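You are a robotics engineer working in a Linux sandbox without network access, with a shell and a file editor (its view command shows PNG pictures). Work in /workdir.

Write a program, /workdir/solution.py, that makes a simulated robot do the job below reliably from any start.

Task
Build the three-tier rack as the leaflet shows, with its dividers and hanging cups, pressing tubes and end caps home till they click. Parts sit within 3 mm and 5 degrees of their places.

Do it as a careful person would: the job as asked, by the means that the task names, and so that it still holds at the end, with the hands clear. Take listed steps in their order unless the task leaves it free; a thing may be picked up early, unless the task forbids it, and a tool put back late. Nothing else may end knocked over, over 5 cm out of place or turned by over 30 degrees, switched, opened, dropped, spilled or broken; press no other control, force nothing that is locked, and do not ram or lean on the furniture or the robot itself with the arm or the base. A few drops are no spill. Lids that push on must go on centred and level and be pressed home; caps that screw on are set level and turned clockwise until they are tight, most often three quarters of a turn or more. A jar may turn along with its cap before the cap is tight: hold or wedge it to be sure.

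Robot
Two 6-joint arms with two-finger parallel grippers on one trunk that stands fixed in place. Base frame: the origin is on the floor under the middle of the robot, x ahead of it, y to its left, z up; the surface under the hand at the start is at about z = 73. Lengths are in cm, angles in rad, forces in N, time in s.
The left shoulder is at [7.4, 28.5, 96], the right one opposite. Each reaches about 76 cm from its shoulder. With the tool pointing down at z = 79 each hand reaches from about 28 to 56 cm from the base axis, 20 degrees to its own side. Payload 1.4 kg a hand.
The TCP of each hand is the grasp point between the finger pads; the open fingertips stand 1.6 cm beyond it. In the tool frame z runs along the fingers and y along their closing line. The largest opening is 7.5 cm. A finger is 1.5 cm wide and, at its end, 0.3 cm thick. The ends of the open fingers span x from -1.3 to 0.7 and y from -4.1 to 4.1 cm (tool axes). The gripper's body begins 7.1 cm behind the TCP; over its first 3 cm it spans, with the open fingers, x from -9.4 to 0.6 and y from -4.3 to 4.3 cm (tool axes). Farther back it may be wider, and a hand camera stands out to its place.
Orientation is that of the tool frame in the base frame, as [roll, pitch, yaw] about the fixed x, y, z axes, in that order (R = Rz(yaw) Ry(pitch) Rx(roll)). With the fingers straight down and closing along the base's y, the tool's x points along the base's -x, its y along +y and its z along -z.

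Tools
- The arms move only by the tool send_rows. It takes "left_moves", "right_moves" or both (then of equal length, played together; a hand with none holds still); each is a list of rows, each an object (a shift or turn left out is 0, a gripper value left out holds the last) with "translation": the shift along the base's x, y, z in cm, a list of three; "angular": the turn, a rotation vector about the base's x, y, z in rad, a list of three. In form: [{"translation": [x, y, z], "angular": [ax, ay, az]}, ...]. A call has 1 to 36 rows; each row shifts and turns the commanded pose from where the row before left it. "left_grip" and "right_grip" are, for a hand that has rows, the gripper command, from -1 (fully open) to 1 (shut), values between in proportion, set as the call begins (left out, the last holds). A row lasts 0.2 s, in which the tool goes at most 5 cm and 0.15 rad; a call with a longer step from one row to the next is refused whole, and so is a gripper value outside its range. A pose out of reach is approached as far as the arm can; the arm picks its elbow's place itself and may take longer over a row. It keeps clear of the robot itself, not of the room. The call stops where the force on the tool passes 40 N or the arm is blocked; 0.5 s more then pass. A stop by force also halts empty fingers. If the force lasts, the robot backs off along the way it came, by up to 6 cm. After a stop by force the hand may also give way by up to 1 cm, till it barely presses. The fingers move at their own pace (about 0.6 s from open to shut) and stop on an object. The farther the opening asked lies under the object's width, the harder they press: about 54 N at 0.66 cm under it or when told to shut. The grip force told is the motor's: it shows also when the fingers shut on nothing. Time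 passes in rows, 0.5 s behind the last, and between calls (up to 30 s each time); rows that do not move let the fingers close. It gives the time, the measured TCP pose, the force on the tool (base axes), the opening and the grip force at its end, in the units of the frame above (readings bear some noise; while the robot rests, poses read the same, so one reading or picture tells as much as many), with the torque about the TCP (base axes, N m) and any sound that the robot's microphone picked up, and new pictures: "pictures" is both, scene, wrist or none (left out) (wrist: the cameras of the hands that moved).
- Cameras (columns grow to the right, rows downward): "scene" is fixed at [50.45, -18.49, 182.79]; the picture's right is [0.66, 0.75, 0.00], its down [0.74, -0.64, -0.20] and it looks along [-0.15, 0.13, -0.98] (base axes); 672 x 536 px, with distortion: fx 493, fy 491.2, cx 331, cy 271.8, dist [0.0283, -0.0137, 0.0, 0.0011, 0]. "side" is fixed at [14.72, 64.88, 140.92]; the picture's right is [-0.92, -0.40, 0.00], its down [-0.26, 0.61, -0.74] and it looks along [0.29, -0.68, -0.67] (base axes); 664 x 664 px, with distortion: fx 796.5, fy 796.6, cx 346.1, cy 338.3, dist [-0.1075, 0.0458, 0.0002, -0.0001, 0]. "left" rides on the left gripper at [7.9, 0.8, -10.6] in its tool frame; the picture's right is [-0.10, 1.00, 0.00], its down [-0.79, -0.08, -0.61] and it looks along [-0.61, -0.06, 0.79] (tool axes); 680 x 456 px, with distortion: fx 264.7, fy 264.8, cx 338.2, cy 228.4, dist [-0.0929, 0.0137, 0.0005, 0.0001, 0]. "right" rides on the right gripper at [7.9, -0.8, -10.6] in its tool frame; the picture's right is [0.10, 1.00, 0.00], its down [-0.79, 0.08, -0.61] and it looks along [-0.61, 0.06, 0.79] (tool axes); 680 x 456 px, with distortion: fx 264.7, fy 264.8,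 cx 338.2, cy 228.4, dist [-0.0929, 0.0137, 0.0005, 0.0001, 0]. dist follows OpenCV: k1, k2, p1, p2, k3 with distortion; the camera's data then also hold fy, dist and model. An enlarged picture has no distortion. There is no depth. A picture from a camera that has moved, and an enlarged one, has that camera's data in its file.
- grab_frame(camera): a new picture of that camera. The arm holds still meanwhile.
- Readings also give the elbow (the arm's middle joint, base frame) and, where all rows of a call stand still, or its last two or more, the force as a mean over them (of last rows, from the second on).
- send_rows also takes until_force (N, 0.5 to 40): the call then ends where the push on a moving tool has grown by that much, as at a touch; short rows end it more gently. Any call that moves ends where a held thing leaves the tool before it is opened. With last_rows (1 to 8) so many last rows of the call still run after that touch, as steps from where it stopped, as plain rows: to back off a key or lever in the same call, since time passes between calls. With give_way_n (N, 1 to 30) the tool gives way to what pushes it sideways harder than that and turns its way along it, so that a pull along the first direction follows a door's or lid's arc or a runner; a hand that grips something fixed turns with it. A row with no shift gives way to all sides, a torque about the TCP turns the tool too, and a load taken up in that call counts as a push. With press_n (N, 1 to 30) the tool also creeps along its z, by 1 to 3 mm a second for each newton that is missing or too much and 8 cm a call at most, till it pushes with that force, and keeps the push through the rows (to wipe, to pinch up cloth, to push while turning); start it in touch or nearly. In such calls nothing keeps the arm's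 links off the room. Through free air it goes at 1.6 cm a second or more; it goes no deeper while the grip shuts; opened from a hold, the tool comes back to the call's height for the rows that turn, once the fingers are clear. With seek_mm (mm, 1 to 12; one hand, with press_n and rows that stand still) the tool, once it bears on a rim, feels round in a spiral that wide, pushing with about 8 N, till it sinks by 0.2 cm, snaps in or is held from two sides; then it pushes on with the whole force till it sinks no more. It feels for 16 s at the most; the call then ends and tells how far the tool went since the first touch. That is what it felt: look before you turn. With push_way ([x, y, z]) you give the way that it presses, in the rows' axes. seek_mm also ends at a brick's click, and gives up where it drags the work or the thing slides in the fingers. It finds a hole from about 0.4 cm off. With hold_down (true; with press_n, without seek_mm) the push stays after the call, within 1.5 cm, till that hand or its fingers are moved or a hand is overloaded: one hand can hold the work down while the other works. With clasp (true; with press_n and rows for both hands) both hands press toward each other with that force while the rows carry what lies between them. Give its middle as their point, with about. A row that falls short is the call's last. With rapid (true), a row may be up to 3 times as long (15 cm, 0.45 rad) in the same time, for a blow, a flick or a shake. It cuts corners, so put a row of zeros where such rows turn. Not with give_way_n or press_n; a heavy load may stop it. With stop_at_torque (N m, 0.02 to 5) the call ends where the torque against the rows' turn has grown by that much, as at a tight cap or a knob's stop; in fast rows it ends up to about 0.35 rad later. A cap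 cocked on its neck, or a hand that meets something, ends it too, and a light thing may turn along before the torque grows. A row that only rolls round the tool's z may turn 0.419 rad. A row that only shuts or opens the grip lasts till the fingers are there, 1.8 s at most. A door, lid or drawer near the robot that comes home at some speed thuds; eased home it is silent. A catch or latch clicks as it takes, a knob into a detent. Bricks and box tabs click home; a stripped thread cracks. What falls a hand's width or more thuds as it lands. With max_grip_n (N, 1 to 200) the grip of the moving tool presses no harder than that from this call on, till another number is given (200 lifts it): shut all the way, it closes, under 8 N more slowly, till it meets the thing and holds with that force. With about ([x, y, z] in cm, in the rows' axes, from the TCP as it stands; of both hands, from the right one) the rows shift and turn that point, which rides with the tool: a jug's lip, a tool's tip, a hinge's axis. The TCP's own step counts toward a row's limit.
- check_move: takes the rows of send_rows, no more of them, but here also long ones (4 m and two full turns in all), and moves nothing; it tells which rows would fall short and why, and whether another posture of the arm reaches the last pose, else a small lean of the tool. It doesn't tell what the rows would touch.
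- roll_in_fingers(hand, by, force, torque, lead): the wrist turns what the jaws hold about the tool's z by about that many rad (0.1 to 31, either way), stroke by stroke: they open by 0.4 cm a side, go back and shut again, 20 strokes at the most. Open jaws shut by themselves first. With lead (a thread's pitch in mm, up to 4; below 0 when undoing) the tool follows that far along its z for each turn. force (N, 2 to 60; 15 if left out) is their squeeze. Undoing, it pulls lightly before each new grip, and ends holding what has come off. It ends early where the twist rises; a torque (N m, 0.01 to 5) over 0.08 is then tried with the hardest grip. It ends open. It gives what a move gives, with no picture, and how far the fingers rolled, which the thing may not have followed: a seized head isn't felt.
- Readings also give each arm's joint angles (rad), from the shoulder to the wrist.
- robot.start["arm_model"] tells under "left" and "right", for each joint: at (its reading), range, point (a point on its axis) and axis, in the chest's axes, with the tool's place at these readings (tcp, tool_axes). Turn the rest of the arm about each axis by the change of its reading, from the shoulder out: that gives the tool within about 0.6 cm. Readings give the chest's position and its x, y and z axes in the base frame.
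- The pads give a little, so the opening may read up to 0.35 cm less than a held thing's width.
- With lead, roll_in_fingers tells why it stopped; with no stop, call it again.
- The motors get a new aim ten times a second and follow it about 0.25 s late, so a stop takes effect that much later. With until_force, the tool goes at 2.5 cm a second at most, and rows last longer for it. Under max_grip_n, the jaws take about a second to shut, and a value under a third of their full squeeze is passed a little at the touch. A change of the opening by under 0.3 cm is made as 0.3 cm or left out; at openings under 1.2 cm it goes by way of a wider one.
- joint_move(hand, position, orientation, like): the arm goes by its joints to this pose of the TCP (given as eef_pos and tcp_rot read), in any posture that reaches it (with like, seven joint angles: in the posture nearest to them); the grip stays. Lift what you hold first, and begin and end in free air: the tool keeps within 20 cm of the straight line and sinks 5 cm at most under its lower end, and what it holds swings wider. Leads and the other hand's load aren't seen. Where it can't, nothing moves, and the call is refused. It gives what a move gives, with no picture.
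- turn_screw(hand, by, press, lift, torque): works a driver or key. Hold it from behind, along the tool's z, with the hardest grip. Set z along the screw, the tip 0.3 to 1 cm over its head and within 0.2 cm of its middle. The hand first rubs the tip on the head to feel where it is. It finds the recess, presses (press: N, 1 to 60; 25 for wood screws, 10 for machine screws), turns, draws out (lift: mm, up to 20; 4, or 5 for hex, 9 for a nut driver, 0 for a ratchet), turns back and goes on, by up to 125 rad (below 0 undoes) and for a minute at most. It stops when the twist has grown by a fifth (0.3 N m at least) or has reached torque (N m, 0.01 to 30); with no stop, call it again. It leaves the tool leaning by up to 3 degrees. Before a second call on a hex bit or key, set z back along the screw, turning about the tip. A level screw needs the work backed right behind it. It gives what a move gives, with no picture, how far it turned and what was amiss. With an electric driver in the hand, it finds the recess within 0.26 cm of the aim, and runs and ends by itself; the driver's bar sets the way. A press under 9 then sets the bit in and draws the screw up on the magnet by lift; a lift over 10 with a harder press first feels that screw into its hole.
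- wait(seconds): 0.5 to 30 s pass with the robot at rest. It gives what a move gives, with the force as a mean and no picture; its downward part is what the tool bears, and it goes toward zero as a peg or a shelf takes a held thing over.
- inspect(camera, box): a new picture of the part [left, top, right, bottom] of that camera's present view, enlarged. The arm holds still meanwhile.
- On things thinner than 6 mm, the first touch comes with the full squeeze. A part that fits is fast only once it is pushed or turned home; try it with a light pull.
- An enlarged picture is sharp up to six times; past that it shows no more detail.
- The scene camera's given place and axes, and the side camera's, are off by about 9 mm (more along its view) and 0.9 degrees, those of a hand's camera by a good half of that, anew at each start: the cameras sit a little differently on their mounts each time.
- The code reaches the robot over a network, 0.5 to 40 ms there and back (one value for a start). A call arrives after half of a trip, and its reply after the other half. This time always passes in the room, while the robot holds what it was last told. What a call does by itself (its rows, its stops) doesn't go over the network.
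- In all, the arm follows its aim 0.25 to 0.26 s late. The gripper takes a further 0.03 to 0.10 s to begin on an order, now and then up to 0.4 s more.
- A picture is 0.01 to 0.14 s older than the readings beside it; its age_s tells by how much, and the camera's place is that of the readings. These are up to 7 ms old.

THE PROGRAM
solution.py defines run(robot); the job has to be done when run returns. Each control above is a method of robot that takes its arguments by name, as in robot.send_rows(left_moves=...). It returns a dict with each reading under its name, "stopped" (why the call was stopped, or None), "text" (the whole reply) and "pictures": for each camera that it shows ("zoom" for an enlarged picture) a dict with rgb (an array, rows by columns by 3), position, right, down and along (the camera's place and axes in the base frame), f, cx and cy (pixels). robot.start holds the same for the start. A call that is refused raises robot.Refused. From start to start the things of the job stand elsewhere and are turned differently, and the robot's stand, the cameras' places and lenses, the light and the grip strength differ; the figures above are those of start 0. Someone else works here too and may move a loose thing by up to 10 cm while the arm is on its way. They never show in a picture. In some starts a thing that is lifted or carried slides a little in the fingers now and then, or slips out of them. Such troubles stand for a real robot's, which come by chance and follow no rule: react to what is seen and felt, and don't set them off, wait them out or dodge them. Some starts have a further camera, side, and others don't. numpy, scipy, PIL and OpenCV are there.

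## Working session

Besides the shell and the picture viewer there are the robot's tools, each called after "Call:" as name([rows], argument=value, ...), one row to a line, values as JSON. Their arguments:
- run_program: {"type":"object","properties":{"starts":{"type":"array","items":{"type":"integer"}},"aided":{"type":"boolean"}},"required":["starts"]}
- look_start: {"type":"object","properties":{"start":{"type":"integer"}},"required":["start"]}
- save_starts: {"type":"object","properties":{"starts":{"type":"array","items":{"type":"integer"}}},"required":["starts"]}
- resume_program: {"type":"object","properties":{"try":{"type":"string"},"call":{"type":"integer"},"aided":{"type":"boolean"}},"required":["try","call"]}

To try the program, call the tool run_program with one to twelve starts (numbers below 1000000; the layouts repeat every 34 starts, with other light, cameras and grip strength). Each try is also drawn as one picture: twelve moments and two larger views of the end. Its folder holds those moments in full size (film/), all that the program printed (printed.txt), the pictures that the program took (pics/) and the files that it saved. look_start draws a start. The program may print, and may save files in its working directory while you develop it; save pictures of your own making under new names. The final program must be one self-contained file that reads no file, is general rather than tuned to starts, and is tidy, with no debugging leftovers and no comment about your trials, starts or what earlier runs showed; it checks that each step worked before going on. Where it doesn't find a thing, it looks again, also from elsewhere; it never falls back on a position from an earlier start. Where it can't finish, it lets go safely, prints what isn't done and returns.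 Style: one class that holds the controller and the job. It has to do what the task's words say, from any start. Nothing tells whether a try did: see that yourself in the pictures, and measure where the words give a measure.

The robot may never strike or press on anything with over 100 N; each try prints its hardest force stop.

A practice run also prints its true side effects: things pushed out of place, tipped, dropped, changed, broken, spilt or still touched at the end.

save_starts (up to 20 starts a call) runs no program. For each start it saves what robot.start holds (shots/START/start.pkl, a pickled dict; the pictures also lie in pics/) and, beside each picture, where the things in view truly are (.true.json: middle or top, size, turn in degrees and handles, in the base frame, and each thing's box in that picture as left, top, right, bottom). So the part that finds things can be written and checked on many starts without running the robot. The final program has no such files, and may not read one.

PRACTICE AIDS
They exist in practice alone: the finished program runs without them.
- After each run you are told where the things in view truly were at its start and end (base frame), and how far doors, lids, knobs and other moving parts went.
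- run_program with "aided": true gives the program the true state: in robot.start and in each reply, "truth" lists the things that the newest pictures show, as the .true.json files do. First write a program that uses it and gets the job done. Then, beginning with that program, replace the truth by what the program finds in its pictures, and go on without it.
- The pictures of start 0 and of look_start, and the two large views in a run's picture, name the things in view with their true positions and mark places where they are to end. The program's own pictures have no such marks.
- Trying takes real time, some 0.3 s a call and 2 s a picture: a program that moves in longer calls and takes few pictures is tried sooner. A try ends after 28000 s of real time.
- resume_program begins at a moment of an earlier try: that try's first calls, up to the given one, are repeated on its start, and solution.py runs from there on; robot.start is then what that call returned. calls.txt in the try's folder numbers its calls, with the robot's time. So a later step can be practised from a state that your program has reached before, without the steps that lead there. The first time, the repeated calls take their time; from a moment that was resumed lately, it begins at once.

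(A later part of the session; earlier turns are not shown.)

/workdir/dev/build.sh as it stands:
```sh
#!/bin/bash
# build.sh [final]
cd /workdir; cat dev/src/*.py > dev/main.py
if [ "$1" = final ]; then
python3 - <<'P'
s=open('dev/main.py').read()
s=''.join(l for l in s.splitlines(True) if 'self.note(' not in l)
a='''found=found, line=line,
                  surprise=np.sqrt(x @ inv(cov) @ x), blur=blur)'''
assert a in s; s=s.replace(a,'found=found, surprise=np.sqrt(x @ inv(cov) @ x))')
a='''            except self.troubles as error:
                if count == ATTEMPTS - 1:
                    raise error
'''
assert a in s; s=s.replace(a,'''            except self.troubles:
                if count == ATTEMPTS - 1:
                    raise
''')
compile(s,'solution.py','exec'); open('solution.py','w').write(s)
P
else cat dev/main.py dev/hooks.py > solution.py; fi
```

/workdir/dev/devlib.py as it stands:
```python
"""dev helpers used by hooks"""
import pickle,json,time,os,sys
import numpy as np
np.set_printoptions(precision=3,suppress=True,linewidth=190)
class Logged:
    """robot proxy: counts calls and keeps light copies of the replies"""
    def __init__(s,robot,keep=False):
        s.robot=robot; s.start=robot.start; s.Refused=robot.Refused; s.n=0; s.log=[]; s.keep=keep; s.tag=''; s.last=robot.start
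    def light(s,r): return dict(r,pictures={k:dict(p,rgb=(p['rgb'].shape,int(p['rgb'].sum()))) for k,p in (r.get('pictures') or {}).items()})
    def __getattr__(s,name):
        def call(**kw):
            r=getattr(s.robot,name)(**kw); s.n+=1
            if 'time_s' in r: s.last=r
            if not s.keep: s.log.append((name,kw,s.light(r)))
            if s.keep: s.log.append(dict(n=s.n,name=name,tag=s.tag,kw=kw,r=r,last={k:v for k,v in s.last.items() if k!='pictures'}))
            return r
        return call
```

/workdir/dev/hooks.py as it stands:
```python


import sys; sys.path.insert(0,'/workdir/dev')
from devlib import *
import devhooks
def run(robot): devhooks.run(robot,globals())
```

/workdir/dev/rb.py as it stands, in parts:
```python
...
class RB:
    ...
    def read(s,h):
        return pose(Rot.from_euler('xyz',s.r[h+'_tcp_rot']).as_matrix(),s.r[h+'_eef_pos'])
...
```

Call:
run_program(starts=[227,236,237,238,239,240,241,242,243,244,245,246])

```text
start 227: the program ran to its end; ended at 54 s after 47 calls; force stops 0; side effects: none; picture: runs/035_start227/film.png
truly, at the start (base frame, cm): cream rack tray middle [45.9, 4.0, 75.4], turned 179.0 degrees; green rack tray middle [25.9, 31.1, 75.4], turned 75.0 degrees; pink rack tray middle [28.3, -32.8, 75.4], turned -75.0 degrees; yellow tray divider middle [40.5, 39.9, 76.2], turned -90.0 degrees; yellow tray divider middle [40.5, 35.3, 76.2], turned -90.0 degrees; yellow tray divider middle [40.5, 30.7, 76.2], turned -90.0 degrees; yellow tray divider middle [40.5, 26.1, 76.2], turned -90.0 degrees; purple hanging cup middle [27.4, 3.8, 76.0], turned -14.0 degrees; purple hanging cup middle [39.1, -7.7, 76.0], turned 45.0 degrees; long white tube middle [51.0, 39.9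, 80.2], turned -90.0 degrees; long white tube middle [51.0, 35.3, 80.2], turned -90.0 degrees; long white tube middle [51.0, 30.7, 80.2], turned -90.0 degrees; long white tube middle [51.0, 26.1, 80.2], turned -90.0 degrees; short blue tube middle [51.0, -18.1, 79.0], turned -90.0 degrees; short blue tube middle [51.0, -22.7, 79.0], turned -90.0 degrees; short blue tube middle [51.0, -27.3, 79.0], turned -90.0 degrees
truly, at the end (base frame, cm): cream rack tray middle [45.9, 4.0, 75.4], turned 179.0 degrees; green rack tray middle [25.9, 31.1, 75.4], turned 75.0 degrees; pink rack tray middle [28.3, -32.8, 75.4], turned -75.0 degrees; yellow tray divider middle [40.5, 39.9, 76.2], turned -90.0 degrees; yellow tray divider middle [40.5, 35.3, 76.2], turned -90.0 degrees; yellow tray divider middle [40.5, 30.7, 76.2], turned -90.0 degrees; yellow tray divider middle [40.5, 26.1, 76.2], turned -90.0 degrees; purple hanging cup middle [27.4, 3.8, 76.0], turned -14.0 degrees; purple hanging cup middle [39.1, -7.7, 76.0], turned 45.0 degrees; long white tube middle [51.0, 39.9, 80.2], turned -90.0 degrees; long white tube middle [51.0, 35.3, 80.2], turned -90.0 degrees; long white tube middle [51.0, 30.7, 80.2], turned -90.0 degrees; long white tube middle [51.0, 26.1, 80.2], turned -90.0 degrees; short blue tube middle [51.0, -18.1, 79.0], turned -90.0 degrees; short blue tube middle [51.0, -22.7, 79.0], turned -90.0 degrees; short blue tube middle [51.0, -27.3, 79.0], turned -90.0 degrees
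EST green 27,31; pink 28,-33; cream 47,4; cup 40,-8; cup 28,4; H-c4 41,-25; H-b4 51,-25; H-w4 52,33; divider4 42,33; []

start 236: the program ran to its end; ended at 49 s after 43 calls; force stops 0; side effects: none; picture: runs/035_start236/film.png
truly, at the start (base frame, cm): cream rack tray middle [43.9, 11.5, 75.4], turned 9.0 degrees; green rack tray middle [26.9, 38.1, 75.4], turned -89.0 degrees; pink rack tray middle [27.5, -19.9, 75.4], turned -89.0 degrees; yellow tray divider middle [40.8, 45.2, 76.2], turned -89.0 degrees; yellow tray divider middle [40.9, 40.6, 76.2], turned -89.0 degrees; yellow tray divider middle [40.9, 36.0, 76.2], turned -89.0 degrees; yellow tray divider middle [41.0, 31.4, 76.2], turned -89.0 degrees; purple hanging cup middle [25.9, 12.4, 76.0], turned -88.0 degrees; purple hanging cup middle [42.1, -3.4, 76.0], turned -34.0 degrees; long white tube middle [51.3, 45.3, 80.2], turned -89.0 degrees; long white tube middle [51.4, 40.7, 80.2], turned -89.0 degrees; long white tube middle [51.4, 36.1, 80.2], turned -89.0 degrees; long white tube middle [51.5, 31.5, 80.2], turned -89.0 degrees; short blue tube middle [52.0, -12.7, 79.0], turned -89.0 degrees; short blue tube middle [52.0, -17.3, 79.0], turned -89.0 degrees; short blue tube middle [52.1, -21.9, 79.0], turned -89.0 degrees
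truly, at the end (base frame, cm): cream rack tray middle [43.9, 11.5, 75.4], turned 9.0 degrees; green rack tray middle [26.9, 38.1, 75.4], turned -89.0 degrees; pink rack tray middle [27.5, -19.9, 75.4], turned -89.0 degrees; yellow tray divider middle [40.8, 45.2, 76.2], turned -89.0 degrees; yellow tray divider middle [40.9, 40.6, 76.2], turned -89.0 degrees; yellow tray divider middle [40.9, 36.0, 76.2], turned -89.0 degrees; yellow tray divider middle [41.0, 31.4, 76.2], turned -89.0 degrees; purple hanging cup middle [25.9, 12.4, 76.0], turned -88.0 degrees; purple hanging cup middle [42.1, -3.4, 76.0], turned -34.0 degrees; long white tube middle [51.3, 45.3, 80.2], turned -89.0 degrees; long white tube middle [51.4, 40.7, 80.2], turned -89.0 degrees; long white tube middle [51.4, 36.1, 80.2], turned -89.0 degrees; long white tube middle [51.5, 31.5, 80.2], turned -89.0 degrees; short blue tube middle [52.0, -12.7, 79.0], turned -89.0 degrees; short blue tube middle [52.0, -17.3, 79.0], turned -89.0 degrees; short blue tube middle [52.1, -21.9, 79.0], turned -89.0 degrees
EST green 27,38; pink 27,-20; cream 44,11; cup 26,12; cup 42,-4; H-w4 52,38; H-c4 41,-20; H-b4 52,-20; divider4 41,38; []

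start 237: the program ran to its end; ended at 54 s after 54 calls; force stops 0; side effects: none; picture: runs/035_start237/film.png
truly, at the start (base frame, cm): cream rack tray middle [53.9, 7.1, 75.4], turned -117.0 degrees; green rack tray middle [32.1, 34.6, 75.4], turned -94.0 degrees; pink rack tray middle [37.4, -29.3, 75.4], turned -94.0 degrees; yellow tray divider middle [50.4, 39.4, 76.2], turned -90.0 degrees; yellow tray divider middle [50.4, 34.8, 76.2], turned -90.0 degrees; yellow tray divider middle [50.4, 30.2, 76.2], turned -90.0 degrees; yellow tray divider middle [50.3, 25.6, 76.2], turned -90.0 degrees; purple hanging cup middle [36.0, 14.2, 76.0], turned -60.0 degrees; purple hanging cup middle [31.8, -0.5, 76.0], turned 42.0 degrees; long white tube middle [60.9, 39.4, 80.2], turned -90.0 degrees; long white tube middle [60.9, 34.8, 80.2], turned -90.0 degrees; long white tube middle [60.9, 30.2, 80.2], turned -90.0 degrees; long white tube middle [60.8, 25.6, 80.2], turned -90.0 degrees; short blue tube middle [60.7, -18.6, 79.0], turned -90.0 degrees; short blue tube middle [60.7, -23.2, 79.0], turned -90.0 degrees; short blue tube middle [60.7, -27.8, 79.0], turned -90.0 degrees
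truly, at the end (base frame, cm): cream rack tray middle [53.9, 7.1, 75.4], turned -117.0 degrees; green rack tray middle [32.1, 34.6, 75.4], turned -94.0 degrees; pink rack tray middle [37.4, -29.3, 75.4], turned -94.0 degrees; yellow tray divider middle [50.4, 39.4, 76.2], turned -90.0 degrees; yellow tray divider middle [50.4, 34.8, 76.2], turned -90.0 degrees; yellow tray divider middle [50.4, 30.2, 76.2], turned -90.0 degrees; yellow tray divider middle [50.3, 25.6, 76.2], turned -90.0 degrees; purple hanging cup middle [36.0, 14.2, 76.0], turned -60.0 degrees; purple hanging cup middle [31.8, -0.5, 76.0], turned 42.0 degrees; long white tube middle [60.9, 39.4, 80.2], turned -90.0 degrees; long white tube middle [60.9, 34.8, 80.2], turned -90.0 degrees; long white tube middle [60.9, 30.2, 80.2], turned -90.0 degrees; long white tube middle [60.8, 25.6, 80.2], turned -90.0 degrees; short blue tube middle [60.7, -18.6, 79.0], turned -90.0 degrees; short blue tube middle [60.7, -23.2, 79.0], turned -90.0 degrees; short blue tube middle [60.7, -27.8, 79.0], turned -90.0 degrees
EST green 32,35; pink 38,-28; cream 54,8; cup 36,15; cup 32,-0; H-c3 51,-24; H-b4 62,-24; H-w4 61,34; divider4 50,34; cap 55,-15; []

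start 238: the program ran to its end; ended at 52 s after 53 calls; force stops 0; side effects: none; picture: runs/035_start238/film.png
truly, at the start (base frame, cm): cream rack tray middle [40.4, -12.4, 75.4], turned -42.0 degrees; green rack tray middle [24.6, 18.8, 75.4], turned 71.0 degrees; pink rack tray middle [27.0, -38.8, 75.4], turned 88.0 degrees; yellow tray divider middle [40.5, 29.9, 76.2], turned -90.0 degrees; yellow tray divider middle [40.5, 25.3, 76.2], turned -90.0 degrees; yellow tray divider middle [40.5, 20.7, 76.2], turned -90.0 degrees; yellow tray divider middle [40.5, 16.1, 76.2], turned -90.0 degrees; purple hanging cup middle [23.9, -1.9, 76.0], turned -170.0 degrees; purple hanging cup middle [18.7, -14.0, 76.0], turned -1.0 degrees; long white tube middle [51.0, 29.9, 80.2], turned -90.0 degrees; long white tube middle [51.0, 25.3, 80.2], turned -90.0 degrees; long white tube middle [51.0, 20.7, 80.2], turned -90.0 degrees; long white tube middle [51.0, 16.1, 80.2], turned -90.0 degrees; short blue tube middle [51.0, -28.1, 79.0], turned -90.0 degrees; short blue tube middle [51.0, -32.7, 79.0], turned -90.0 degrees; short blue tube middle [51.0, -37.3, 79.0], turned -90.0 degrees
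truly, at the end (base frame, cm): cream rack tray middle [40.4, -12.4, 75.4], turned -42.0 degrees; green rack tray middle [24.6, 18.8, 75.4], turned 71.0 degrees; pink rack tray middle [27.0, -38.8, 75.4], turned 88.0 degrees; yellow tray divider middle [40.5, 29.9, 76.2], turned -90.0 degrees; yellow tray divider middle [40.5, 25.3, 76.2], turned -90.0 degrees; yellow tray divider middle [40.5, 20.7, 76.2], turned -90.0 degrees; yellow tray divider middle [40.5, 16.1, 76.2], turned -90.0 degrees; purple hanging cup middle [23.9, -1.9, 76.0], turned -170.0 degrees; purple hanging cup middle [18.7, -14.0, 76.0], turned -1.0 degrees; long white tube middle [51.0, 29.9, 80.2], turned -90.0 degrees; long white tube middle [51.0, 25.3, 80.2], turned -90.0 degrees; long white tube middle [51.0, 20.7, 80.2], turned -90.0 degrees; long white tube middle [51.0, 16.1, 80.2], turned -90.0 degrees; short blue tube middle [51.0, -28.1, 79.0], turned -90.0 degrees; short blue tube middle [51.0, -32.7, 79.0], turned -90.0 degrees; short blue tube middle [51.0, -37.3, 79.0], turned -90.0 degrees
EST green 25,19; pink 27,-39; cream 40,-12; cup 24,-1; cup 19,-14; H-c4 41,-35; H-b4 51,-35; H-w4 51,23; divider4 41,23; []

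start 239: the program ran to its end; ended at 51 s after 45 calls; force stops 0; side effects: none; picture: runs/035_start239/film.png
truly, at the start (base frame, cm): cream rack tray middle [46.5, 3.0, 75.4], turned 78.0 degrees; green rack tray middle [26.5, 28.0, 75.4], turned -90.0 degrees; pink rack tray middle [27.8, -25.1, 75.4], turned -66.0 degrees; yellow tray divider middle [40.5, 34.9, 76.2], turned -90.0 degrees; yellow tray divider middle [40.5, 30.3, 76.2], turned -90.0 degrees; yellow tray divider middle [40.5, 25.7, 76.2], turned -90.0 degrees; yellow tray divider middle [40.5, 21.1, 76.2], turned -90.0 degrees; purple hanging cup middle [26.3, 11.5, 76.0], turned -85.0 degrees; purple hanging cup middle [29.8, -0.3, 76.0], turned 84.0 degrees; long white tube middle [51.0, 34.9, 80.2], turned -90.0 degrees; long white tube middle [51.0, 30.3, 80.2], turned -90.0 degrees; long white tube middle [51.0, 25.7, 80.2], turned -90.0 degrees; long white tube middle [51.0, 21.1, 80.2], turned -90.0 degrees; short blue tube middle [51.0, -23.1, 79.0], turned -90.0 degrees; short blue tube middle [51.0, -27.7, 79.0], turned -90.0 degrees; short blue tube middle [51.0, -32.3, 79.0], turned -90.0 degrees
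truly, at the end (base frame, cm): cream rack tray middle [46.5, 3.0, 75.4], turned 78.0 degrees; green rack tray middle [26.5, 28.0, 75.4], turned -90.0 degrees; pink rack tray middle [27.8, -25.1, 75.4], turned -66.0 degrees; yellow tray divider middle [40.5, 34.9, 76.2], turned -90.0 degrees; yellow tray divider middle [40.5, 30.3, 76.2], turned -90.0 degrees; yellow tray divider middle [40.5, 25.7, 76.2], turned -90.0 degrees; yellow tray divider middle [40.5, 21.1, 76.2], turned -90.0 degrees; purple hanging cup middle [26.3, 11.5, 76.0], turned -85.0 degrees; purple hanging cup middle [29.8, -0.3, 76.0], turned 84.0 degrees; long white tube middle [51.0, 34.9, 80.2], turned -90.0 degrees; long white tube middle [51.0, 30.3, 80.2], turned -90.0 degrees; long white tube middle [51.0, 25.7, 80.2], turned -90.0 degrees; long white tube middle [51.0, 21.1, 80.2], turned -90.0 degrees; short blue tube middle [51.0, -23.1, 79.0], turned -90.0 degrees; short blue tube middle [51.0, -27.7, 79.0], turned -90.0 degrees; short blue tube middle [51.0, -32.3, 79.0], turned -90.0 degrees
EST green 28,28; pink 29,-25; cream 48,3; cup 31,-0; cup 27,12; H-c3 41,-30; H-b4 52,-30; H-w4 52,28; divider4 42,28; cap 44,-19; []

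start 240: the program ran to its end; ended at 52 s after 50 calls; force stops 0; side effects: none; picture: runs/035_start240/film.png
truly, at the start (base frame, cm): cream rack tray middle [54.3, -17.0, 75.4], turned 75.0 degrees; green rack tray middle [41.5, 18.0, 75.4], turned -90.0 degrees; pink rack tray middle [41.5, -40.0, 75.4], turned -90.0 degrees; yellow tray divider middle [55.5, 24.9, 76.2], turned -90.0 degrees; yellow tray divider middle [55.5, 20.3, 76.2], turned -90.0 degrees; yellow tray divider middle [55.5, 15.7, 76.2], turned -90.0 degrees; yellow tray divider middle [55.5, 11.1, 76.2], turned -90.0 degrees; purple hanging cup middle [36.8, -14.0, 76.0], turned -76.0 degrees; purple hanging cup middle [35.7, -24.7, 76.0], turned 119.0 degrees; long white tube middle [66.0, 24.9, 80.2], turned -90.0 degrees; long white tube middle [66.0, 20.3, 80.2], turned -90.0 degrees; long white tube middle [66.0, 15.7, 80.2], turned -90.0 degrees; long white tube middle [66.0, 11.1, 80.2], turned -90.0 degrees; short blue tube middle [66.0, -33.1, 79.0], turned -90.0 degrees; short blue tube middle [66.0, -37.7, 79.0], turned -90.0 degrees; short blue tube middle [66.0, -42.3, 79.0], turned -90.0 degrees
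truly, at the end (base frame, cm): cream rack tray middle [54.3, -17.0, 75.4], turned 75.0 degrees; green rack tray middle [41.5, 18.0, 75.4], turned -90.0 degrees; pink rack tray middle [41.5, -40.0, 75.4], turned -90.0 degrees; yellow tray divider middle [55.5, 24.9, 76.2], turned -90.0 degrees; yellow tray divider middle [55.5, 20.3, 76.2], turned -90.0 degrees; yellow tray divider middle [55.5, 15.7, 76.2], turned -90.0 degrees; yellow tray divider middle [55.5, 11.1, 76.2], turned -90.0 degrees; purple hanging cup middle [36.8, -14.0, 76.0], turned -76.0 degrees; purple hanging cup middle [35.7, -24.7, 76.0], turned 119.0 degrees; long white tube middle [66.0, 24.9, 80.2], turned -90.0 degrees; long white tube middle [66.0, 20.3, 80.2], turned -90.0 degrees; long white tube middle [66.0, 15.7, 80.2], turned -90.0 degrees; long white tube middle [66.0, 11.1, 80.2], turned -90.0 degrees; short blue tube middle [66.0, -33.1, 79.0], turned -90.0 degrees; short blue tube middle [66.0, -37.7, 79.0], turned -90.0 degrees; short blue tube middle [66.0, -42.3, 79.0], turned -90.0 degrees
EST green 42,18; pink 41,-40; cream 54,-17; cup 36,-14; cup 36,-25; H-c4 55,-40; H-b4 66,-40; H-w4 66,18; divider4 56,18; []

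start 241: the program ran to its end; ended at 54 s after 49 calls; force stops 0; side effects: none; picture: runs/035_start241/film.png
truly, at the start (base frame, cm): cream rack tray middle [46.3, 12.9, 75.4], turned 123.0 degrees; green rack tray middle [36.5, 37.3, 75.4], turned -89.0 degrees; pink rack tray middle [37.1, -20.7, 75.4], turned -89.0 degrees; yellow tray divider middle [50.5, 44.4, 76.2], turned -89.0 degrees; yellow tray divider middle [50.5, 39.8, 76.2], turned -89.0 degrees; yellow tray divider middle [50.5, 35.2, 76.2], turned -89.0 degrees; yellow tray divider middle [50.6, 30.6, 76.2], turned -89.0 degrees; purple hanging cup middle [31.0, 17.8, 76.0], turned 77.0 degrees; purple hanging cup middle [33.2, -5.9, 76.0], turned 93.0 degrees; long white tube middle [60.9, 44.5, 80.2], turned -89.0 degrees; long white tube middle [61.0, 39.9, 80.2], turned -89.0 degrees; long white tube middle [61.0, 35.3, 80.2], turned -89.0 degrees; long white tube middle [61.1, 30.7, 80.2], turned -89.0 degrees; short blue tube middle [61.5, -13.5, 79.0], turned -89.0 degrees; short blue tube middle [61.6, -18.1, 79.0], turned -89.0 degrees; short blue tube middle [61.6, -22.7, 79.0], turned -89.0 degrees
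truly, at the end (base frame, cm): cream rack tray middle [46.3, 12.9, 75.4], turned 123.0 degrees; green rack tray middle [36.5, 37.3, 75.4], turned -89.0 degrees; pink rack tray middle [37.1, -20.7, 75.4], turned -89.0 degrees; yellow tray divider middle [50.5, 44.4, 76.2], turned -89.0 degrees; yellow tray divider middle [50.5, 39.8, 76.2], turned -89.0 degrees; yellow tray divider middle [50.5, 35.2, 76.2], turned -89.0 degrees; yellow tray divider middle [50.6, 30.6, 76.2], turned -89.0 degrees; purple hanging cup middle [31.0, 17.8, 76.0], turned 77.0 degrees; purple hanging cup middle [33.2, -5.9, 76.0], turned 93.0 degrees; long white tube middle [60.9, 44.5, 80.2], turned -89.0 degrees; long white tube middle [61.0, 39.9, 80.2], turned -89.0 degrees; long white tube middle [61.0, 35.3, 80.2], turned -89.0 degrees; long white tube middle [61.1, 30.7, 80.2], turned -89.0 degrees; short blue tube middle [61.5, -13.5, 79.0], turned -89.0 degrees; short blue tube middle [61.6, -18.1, 79.0], turned -89.0 degrees; short blue tube middle [61.6, -22.7, 79.0], turned -89.0 degrees
EST green 37,37; pink 37,-21; cream 47,13; cup 32,18; cup 34,-6; H-c3 51,-21; H-w4 61,38; H-b4 62,-20; divider4 51,38; cap 52,-10; []

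start 242: the program ran to its end; ended at 51 s after 55 calls; force stops 0; side effects: none; picture: runs/035_start242/film.png
truly, at the start (base frame, cm): cream rack tray middle [42.9, 1.6, 75.4], turned -157.0 degrees; green rack tray middle [26.5, 23.0, 75.4], turned -90.0 degrees; pink rack tray middle [28.0, -36.6, 75.4], turned 77.0 degrees; yellow tray divider middle [40.5, 29.9, 76.2], turned -90.0 degrees; yellow tray divider middle [40.5, 25.3, 76.2], turned -90.0 degrees; yellow tray divider middle [40.5, 20.7, 76.2], turned -90.0 degrees; yellow tray divider middle [40.5, 16.1, 76.2], turned -90.0 degrees; purple hanging cup middle [23.6, 3.5, 76.0], turned 170.0 degrees; purple hanging cup middle [50.9, -16.0, 76.0], turned -21.0 degrees; long white tube middle [51.0, 29.9, 80.2], turned -90.0 degrees; long white tube middle [51.0, 25.3, 80.2], turned -90.0 degrees; long white tube middle [51.0, 20.7, 80.2], turned -90.0 degrees; long white tube middle [51.0, 16.1, 80.2], turned -90.0 degrees; short blue tube middle [51.0, -28.1, 79.0], turned -90.0 degrees; short blue tube middle [51.0, -32.7, 79.0], turned -90.0 degrees; short blue tube middle [51.0, -37.3, 79.0], turned -90.0 degrees
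truly, at the end (base frame, cm): cream rack tray middle [42.9, 1.6, 75.4], turned -157.0 degrees; green rack tray middle [26.5, 23.0, 75.4], turned -90.0 degrees; pink rack tray middle [28.0, -36.6, 75.4], turned 77.0 degrees; yellow tray divider middle [40.5, 29.9, 76.2], turned -90.0 degrees; yellow tray divider middle [40.5, 25.3, 76.2], turned -90.0 degrees; yellow tray divider middle [40.5, 20.7, 76.2], turned -90.0 degrees; yellow tray divider middle [40.5, 16.1, 76.2], turned -90.0 degrees; purple hanging cup middle [23.6, 3.5, 76.0], turned 170.0 degrees; purple hanging cup middle [50.9, -16.0, 76.0], turned -21.0 degrees; long white tube middle [51.0, 29.9, 80.2], turned -90.0 degrees; long white tube middle [51.0, 25.3, 80.2], turned -90.0 degrees; long white tube middle [51.0, 20.7, 80.2], turned -90.0 degrees; long white tube middle [51.0, 16.1, 80.2], turned -90.0 degrees; short blue tube middle [51.0, -28.1, 79.0], turned -90.0 degrees; short blue tube middle [51.0, -32.7, 79.0], turned -90.0 degrees; short blue tube middle [51.0, -37.3, 79.0], turned -90.0 degrees
EST green 27,23; pink 29,-37; cream 44,2; cup 52,-16; cup 25,4; H-c3 42,-35; H-b4 52,-35; H-w4 52,23; divider4 41,23; cap 51,-22; []

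start 243: the program ran to its end; ended at 57 s after 51 calls; force stops 0; side effects: none; picture: runs/035_start243/film.png
truly, at the start (base frame, cm): cream rack tray middle [49.5, 2.6, 75.4], turned 101.0 degrees; green rack tray middle [32.9, 31.7, 75.4], turned 90.0 degrees; pink rack tray middle [36.5, -30.0, 75.4], turned -90.0 degrees; yellow tray divider middle [50.5, 34.9, 76.2], turned -90.0 degrees; yellow tray divider middle [50.5, 30.3, 76.2], turned -90.0 degrees; yellow tray divider middle [50.5, 25.7, 76.2], turned -90.0 degrees; yellow tray divider middle [50.5, 21.1, 76.2], turned -90.0 degrees; purple hanging cup middle [36.2, 14.6, 76.0], turned 64.0 degrees; purple hanging cup middle [28.5, -4.2, 76.0], turned 82.0 degrees; long white tube middle [61.0, 34.9, 80.2], turned -90.0 degrees; long white tube middle [61.0, 30.3, 80.2], turned -90.0 degrees; long white tube middle [61.0, 25.7, 80.2], turned -90.0 degrees; long white tube middle [61.0, 21.1, 80.2], turned -90.0 degrees; short blue tube middle [61.0, -23.1, 79.0], turned -90.0 degrees; short blue tube middle [61.0, -27.7, 79.0], turned -90.0 degrees; short blue tube middle [61.0, -32.3, 79.0], turned -90.0 degrees
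truly, at the end (base frame, cm): cream rack tray middle [49.5, 2.6, 75.4], turned 101.0 degrees; green rack tray middle [32.9, 31.7, 75.4], turned 90.0 degrees; pink rack tray middle [36.5, -30.0, 75.4], turned -90.0 degrees; yellow tray divider middle [50.5, 34.9, 76.2], turned -90.0 degrees; yellow tray divider middle [50.5, 30.3, 76.2], turned -90.0 degrees; yellow tray divider middle [50.5, 25.7, 76.2], turned -90.0 degrees; yellow tray divider middle [50.5, 21.1, 76.2], turned -90.0 degrees; purple hanging cup middle [36.2, 14.6, 76.0], turned 64.0 degrees; purple hanging cup middle [28.5, -4.2, 76.0], turned 82.0 degrees; long white tube middle [61.0, 34.9, 80.2], turned -90.0 degrees; long white tube middle [61.0, 30.3, 80.2], turned -90.0 degrees; long white tube middle [61.0, 25.7, 80.2], turned -90.0 degrees; long white tube middle [61.0, 21.1, 80.2], turned -90.0 degrees; short blue tube middle [61.0, -23.1, 79.0], turned -90.0 degrees; short blue tube middle [61.0, -27.7, 79.0], turned -90.0 degrees; short blue tube middle [61.0, -32.3, 79.0], turned -90.0 degrees
EST green 33,32; pink 37,-30; cream 49,3; cup 36,15; cup 29,-4; H-c3 51,-30; H-w4 61,28; H-b4 61,-30; divider4 50,28; cap 54,-18; []

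start 244: the program ran to its end; ended at 50 s after 42 calls; force stops 0; side effects: none; picture: runs/035_start244/film.png
truly, at the start (base frame, cm): cream rack tray middle [43.6, 4.1, 75.4], turned 20.0 degrees; green rack tray middle [26.5, 28.0, 75.4], turned -90.0 degrees; pink rack tray middle [26.5, -30.0, 75.4], turned -90.0 degrees; yellow tray divider middle [40.5, 34.9, 76.2], turned -90.0 degrees; yellow tray divider middle [40.5, 30.3, 76.2], turned -90.0 degrees; yellow tray divider middle [40.5, 25.7, 76.2], turned -90.0 degrees; yellow tray divider middle [40.5, 21.1, 76.2], turned -90.0 degrees; purple hanging cup middle [24.3, 2.6, 76.0], turned -143.0 degrees; purple hanging cup middle [30.5, -13.0, 76.0], turned -71.0 degrees; long white tube middle [51.0, 34.9, 80.2], turned -90.0 degrees; long white tube middle [51.0, 30.3, 80.2], turned -90.0 degrees; long white tube middle [51.0, 25.7, 80.2], turned -90.0 degrees; long white tube middle [51.0, 21.1, 80.2], turned -90.0 degrees; short blue tube middle [51.0, -23.1, 79.0], turned -90.0 degrees; short blue tube middle [51.0, -27.7, 79.0], turned -90.0 degrees; short blue tube middle [51.0, -32.3, 79.0], turned -90.0 degrees
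truly, at the end (base frame, cm): cream rack tray middle [43.6, 4.1, 75.4], turned 20.0 degrees; green rack tray middle [26.5, 28.0, 75.4], turned -90.0 degrees; pink rack tray middle [26.5, -30.0, 75.4], turned -90.0 degrees; yellow tray divider middle [40.5, 34.9, 76.2], turned -90.0 degrees; yellow tray divider middle [40.5, 30.3, 76.2], turned -90.0 degrees; yellow tray divider middle [40.5, 25.7, 76.2], turned -90.0 degrees; yellow tray divider middle [40.5, 21.1, 76.2], turned -90.0 degrees; purple hanging cup middle [24.3, 2.6, 76.0], turned -143.0 degrees; purple hanging cup middle [30.5, -13.0, 76.0], turned -71.0 degrees; long white tube middle [51.0, 34.9, 80.2], turned -90.0 degrees; long white tube middle [51.0, 30.3, 80.2], turned -90.0 degrees; long white tube middle [51.0, 25.7, 80.2], turned -90.0 degrees; long white tube middle [51.0, 21.1, 80.2], turned -90.0 degrees; short blue tube middle [51.0, -23.1, 79.0], turned -90.0 degrees; short blue tube middle [51.0, -27.7, 79.0], turned -90.0 degrees; short blue tube middle [51.0, -32.3, 79.0], turned -90.0 degrees
EST green 26,28; pink 26,-31; cream 43,4; cup 30,-14; cup 24,2; H-c4 40,-31; H-w4 51,28; H-b4 50,-31; divider4 40,28; []

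start 245: the program ran to its end; ended at 53 s after 47 calls; force stops 0; side effects: none; picture: runs/035_start245/film.png
truly, at the start (base frame, cm): cream rack tray middle [50.8, 0.0, 75.4], turned -98.0 degrees; green rack tray middle [32.0, 28.4, 75.4], turned -90.0 degrees; pink rack tray middle [31.7, -36.8, 75.4], turned -78.0 degrees; yellow tray divider middle [46.0, 35.2, 76.2], turned -90.0 degrees; yellow tray divider middle [46.0, 30.6, 76.2], turned -90.0 degrees; yellow tray divider middle [46.0, 26.0, 76.2], turned -90.0 degrees; yellow tray divider middle [45.9, 21.4, 76.2], turned -90.0 degrees; purple hanging cup middle [25.9, 4.1, 76.0], turned -170.0 degrees; purple hanging cup middle [28.3, -11.1, 76.0], turned 112.0 degrees; long white tube middle [56.5, 35.1, 80.2], turned -90.0 degrees; long white tube middle [56.5, 30.5, 80.2], turned -90.0 degrees; long white tube middle [56.5, 25.9, 80.2], turned -90.0 degrees; long white tube middle [56.4, 21.3, 80.2], turned -90.0 degrees; short blue tube middle [56.1, -22.9, 79.0], turned -90.0 degrees; short blue tube middle [56.1, -27.5, 79.0], turned -90.0 degrees; short blue tube middle [56.1, -32.1, 79.0], turned -90.0 degrees
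truly, at the end (base frame, cm): cream rack tray middle [50.8, 0.0, 75.4], turned -98.0 degrees; green rack tray middle [32.0, 28.4, 75.4], turned -90.0 degrees; pink rack tray middle [31.7, -36.8, 75.4], turned -78.0 degrees; yellow tray divider middle [46.0, 35.2, 76.2], turned -90.0 degrees; yellow tray divider middle [46.0, 30.6, 76.2], turned -90.0 degrees; yellow tray divider middle [46.0, 26.0, 76.2], turned -90.0 degrees; yellow tray divider middle [45.9, 21.4, 76.2], turned -90.0 degrees; purple hanging cup middle [25.9, 4.1, 76.0], turned -170.0 degrees; purple hanging cup middle [28.3, -11.1, 76.0], turned 112.0 degrees; long white tube middle [56.5, 35.1, 80.2], turned -90.0 degrees; long white tube middle [56.5, 30.5, 80.2], turned -90.0 degrees; long white tube middle [56.5, 25.9, 80.2], turned -90.0 degrees; long white tube middle [56.4, 21.3, 80.2], turned -90.0 degrees; short blue tube middle [56.1, -22.9, 79.0], turned -90.0 degrees; short blue tube middle [56.1, -27.5, 79.0], turned -90.0 degrees; short blue tube middle [56.1, -32.1, 79.0], turned -90.0 degrees
EST green 32,28; pink 31,-37; cream 51,-1; cup 26,4; cup 28,-11; H-c4 45,-30; H-w4 57,28; H-b4 56,-31; divider4 46,28; []

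start 246: the program ran to its end; ended at 52 s after 54 calls; force stops 0; side effects: none; picture: runs/035_start246/film.png
truly, at the start (base frame, cm): cream rack tray middle [44.9, 4.9, 75.4], turned -90.0 degrees; green rack tray middle [30.1, 36.4, 75.4], turned 76.0 degrees; pink rack tray middle [30.3, -29.3, 75.4], turned 85.0 degrees; yellow tray divider middle [45.4, 40.8, 76.2], turned -90.0 degrees; yellow tray divider middle [45.4, 36.2, 76.2], turned -90.0 degrees; yellow tray divider middle [45.4, 31.6, 76.2], turned -90.0 degrees; yellow tray divider middle [45.4, 27.0, 76.2], turned -90.0 degrees; purple hanging cup middle [31.9, 13.8, 76.0], turned 75.0 degrees; purple hanging cup middle [25.3, -2.3, 76.0], turned -15.0 degrees; long white tube middle [55.9, 40.8, 80.2], turned -90.0 degrees; long white tube middle [55.9, 36.2, 80.2], turned -90.0 degrees; long white tube middle [55.9, 31.6, 80.2], turned -90.0 degrees; long white tube middle [55.9, 27.0, 80.2], turned -90.0 degrees; short blue tube middle [55.9, -17.2, 79.0], turned -90.0 degrees; short blue tube middle [55.9, -21.8, 79.0], turned -90.0 degrees; short blue tube middle [55.9, -26.4, 79.0], turned -90.0 degrees
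truly, at the end (base frame, cm): cream rack tray middle [44.9, 4.9, 75.4], turned -90.0 degrees; green rack tray middle [30.1, 36.4, 75.4], turned 76.0 degrees; pink rack tray middle [30.3, -29.3, 75.4], turned 85.0 degrees; yellow tray divider middle [45.4, 40.8, 76.2], turned -90.0 degrees; yellow tray divider middle [45.4, 36.2, 76.2], turned -90.0 degrees; yellow tray divider middle [45.4, 31.6, 76.2], turned -90.0 degrees; yellow tray divider middle [45.4, 27.0, 76.2], turned -90.0 degrees; purple hanging cup middle [31.9, 13.8, 76.0], turned 75.0 degrees; purple hanging cup middle [25.3, -2.3, 76.0], turned -15.0 degrees; long white tube middle [55.9, 40.8, 80.2], turned -90.0 degrees; long white tube middle [55.9, 36.2, 80.2], turned -90.0 degrees; long white tube middle [55.9, 31.6, 80.2], turned -90.0 degrees; long white tube middle [55.9, 27.0, 80.2], turned -90.0 degrees; short blue tube middle [55.9, -17.2, 79.0], turned -90.0 degrees; short blue tube middle [55.9, -21.8, 79.0], turned -90.0 degrees; short blue tube middle [55.9, -26.4, 79.0], turned -90.0 degrees
EST green 30,37; pink 30,-29; cream 45,5; cup 25,-3; cup 32,14; H-c2 45,-24; H-w4 56,34; H-b4 56,-24; divider4 45,34; cap 47,-13; cap 47,-37; []
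```

```bash
cd /workdir && echo run > dev/mode.txt; dev/build.sh final; wc -l solution.py; awk 'length>120{print FILENAME": "FNR}' solution.py; grep -n -E "note|print|open\(" solution.py; python3 -m pyflakes solution.py 2>&1 | head; python3 - <<'E'
import re,collections
s=open('/workdir/solution.py').read()
names=set(re.findall(r'def (\w+)',s))|set(re.findall(r'^([A-Z_]+(?:, [A-Z_]+)*) =',s,re.M))
for n in names:
    for m in n.split(', '):
        if len(re.findall(r'\b'+m+r'\b',s))<2: print('unused',m)
E
sed -n 1,40p solution.py
```

```text
1941 solution.py
1936:            print(f"Stopped, as {error}. Not in place: {', '.join(undone)}.")
python3.13: No module named pyflakes
unused __init__
"""Builds the three-tier rack with two arms.

Every part has an edge model. The models are fitted to the pictures, and a
Kalman filter joins the fits into one estimate of the parts, the cameras'
mounts and the arms' joint errors. Each part is picked up, lined up by sight,
pressed home and checked. Lengths are in cm, angles in rad, forces in N.
"""
import re
from contextlib import suppress
from functools import cache
from itertools import product
from types import SimpleNamespace

import cv2
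import numpy as np
from numpy.linalg import inv, norm
from scipy.sparse.csgraph import dijkstra
from scipy.spatial import ConvexHull
from scipy.spatial.transform import Rotation

DEG = np.pi / 180
UP = np.array([0., 0., 1.])
TABLE, MAT = 73.6, (18.0, 43.0)
Record = type("Record", (SimpleNamespace,), {"__eq__": object.__eq__})


# ---------------------------------------------------------------- poses

def unit(v):
    return v / (norm(v, axis=-1, keepdims=True) + 1e-12)


def pose(place=(0, 0, 0), turn=(0, 0, 0)):
    """The 4 x 4 matrix of a place and a rotation vector."""
    T = np.eye(4)
    T[:3, :3] = cv2.Rodrigues(np.array(turn, float))[0]
    T[:3, 3] = place
    return T
```

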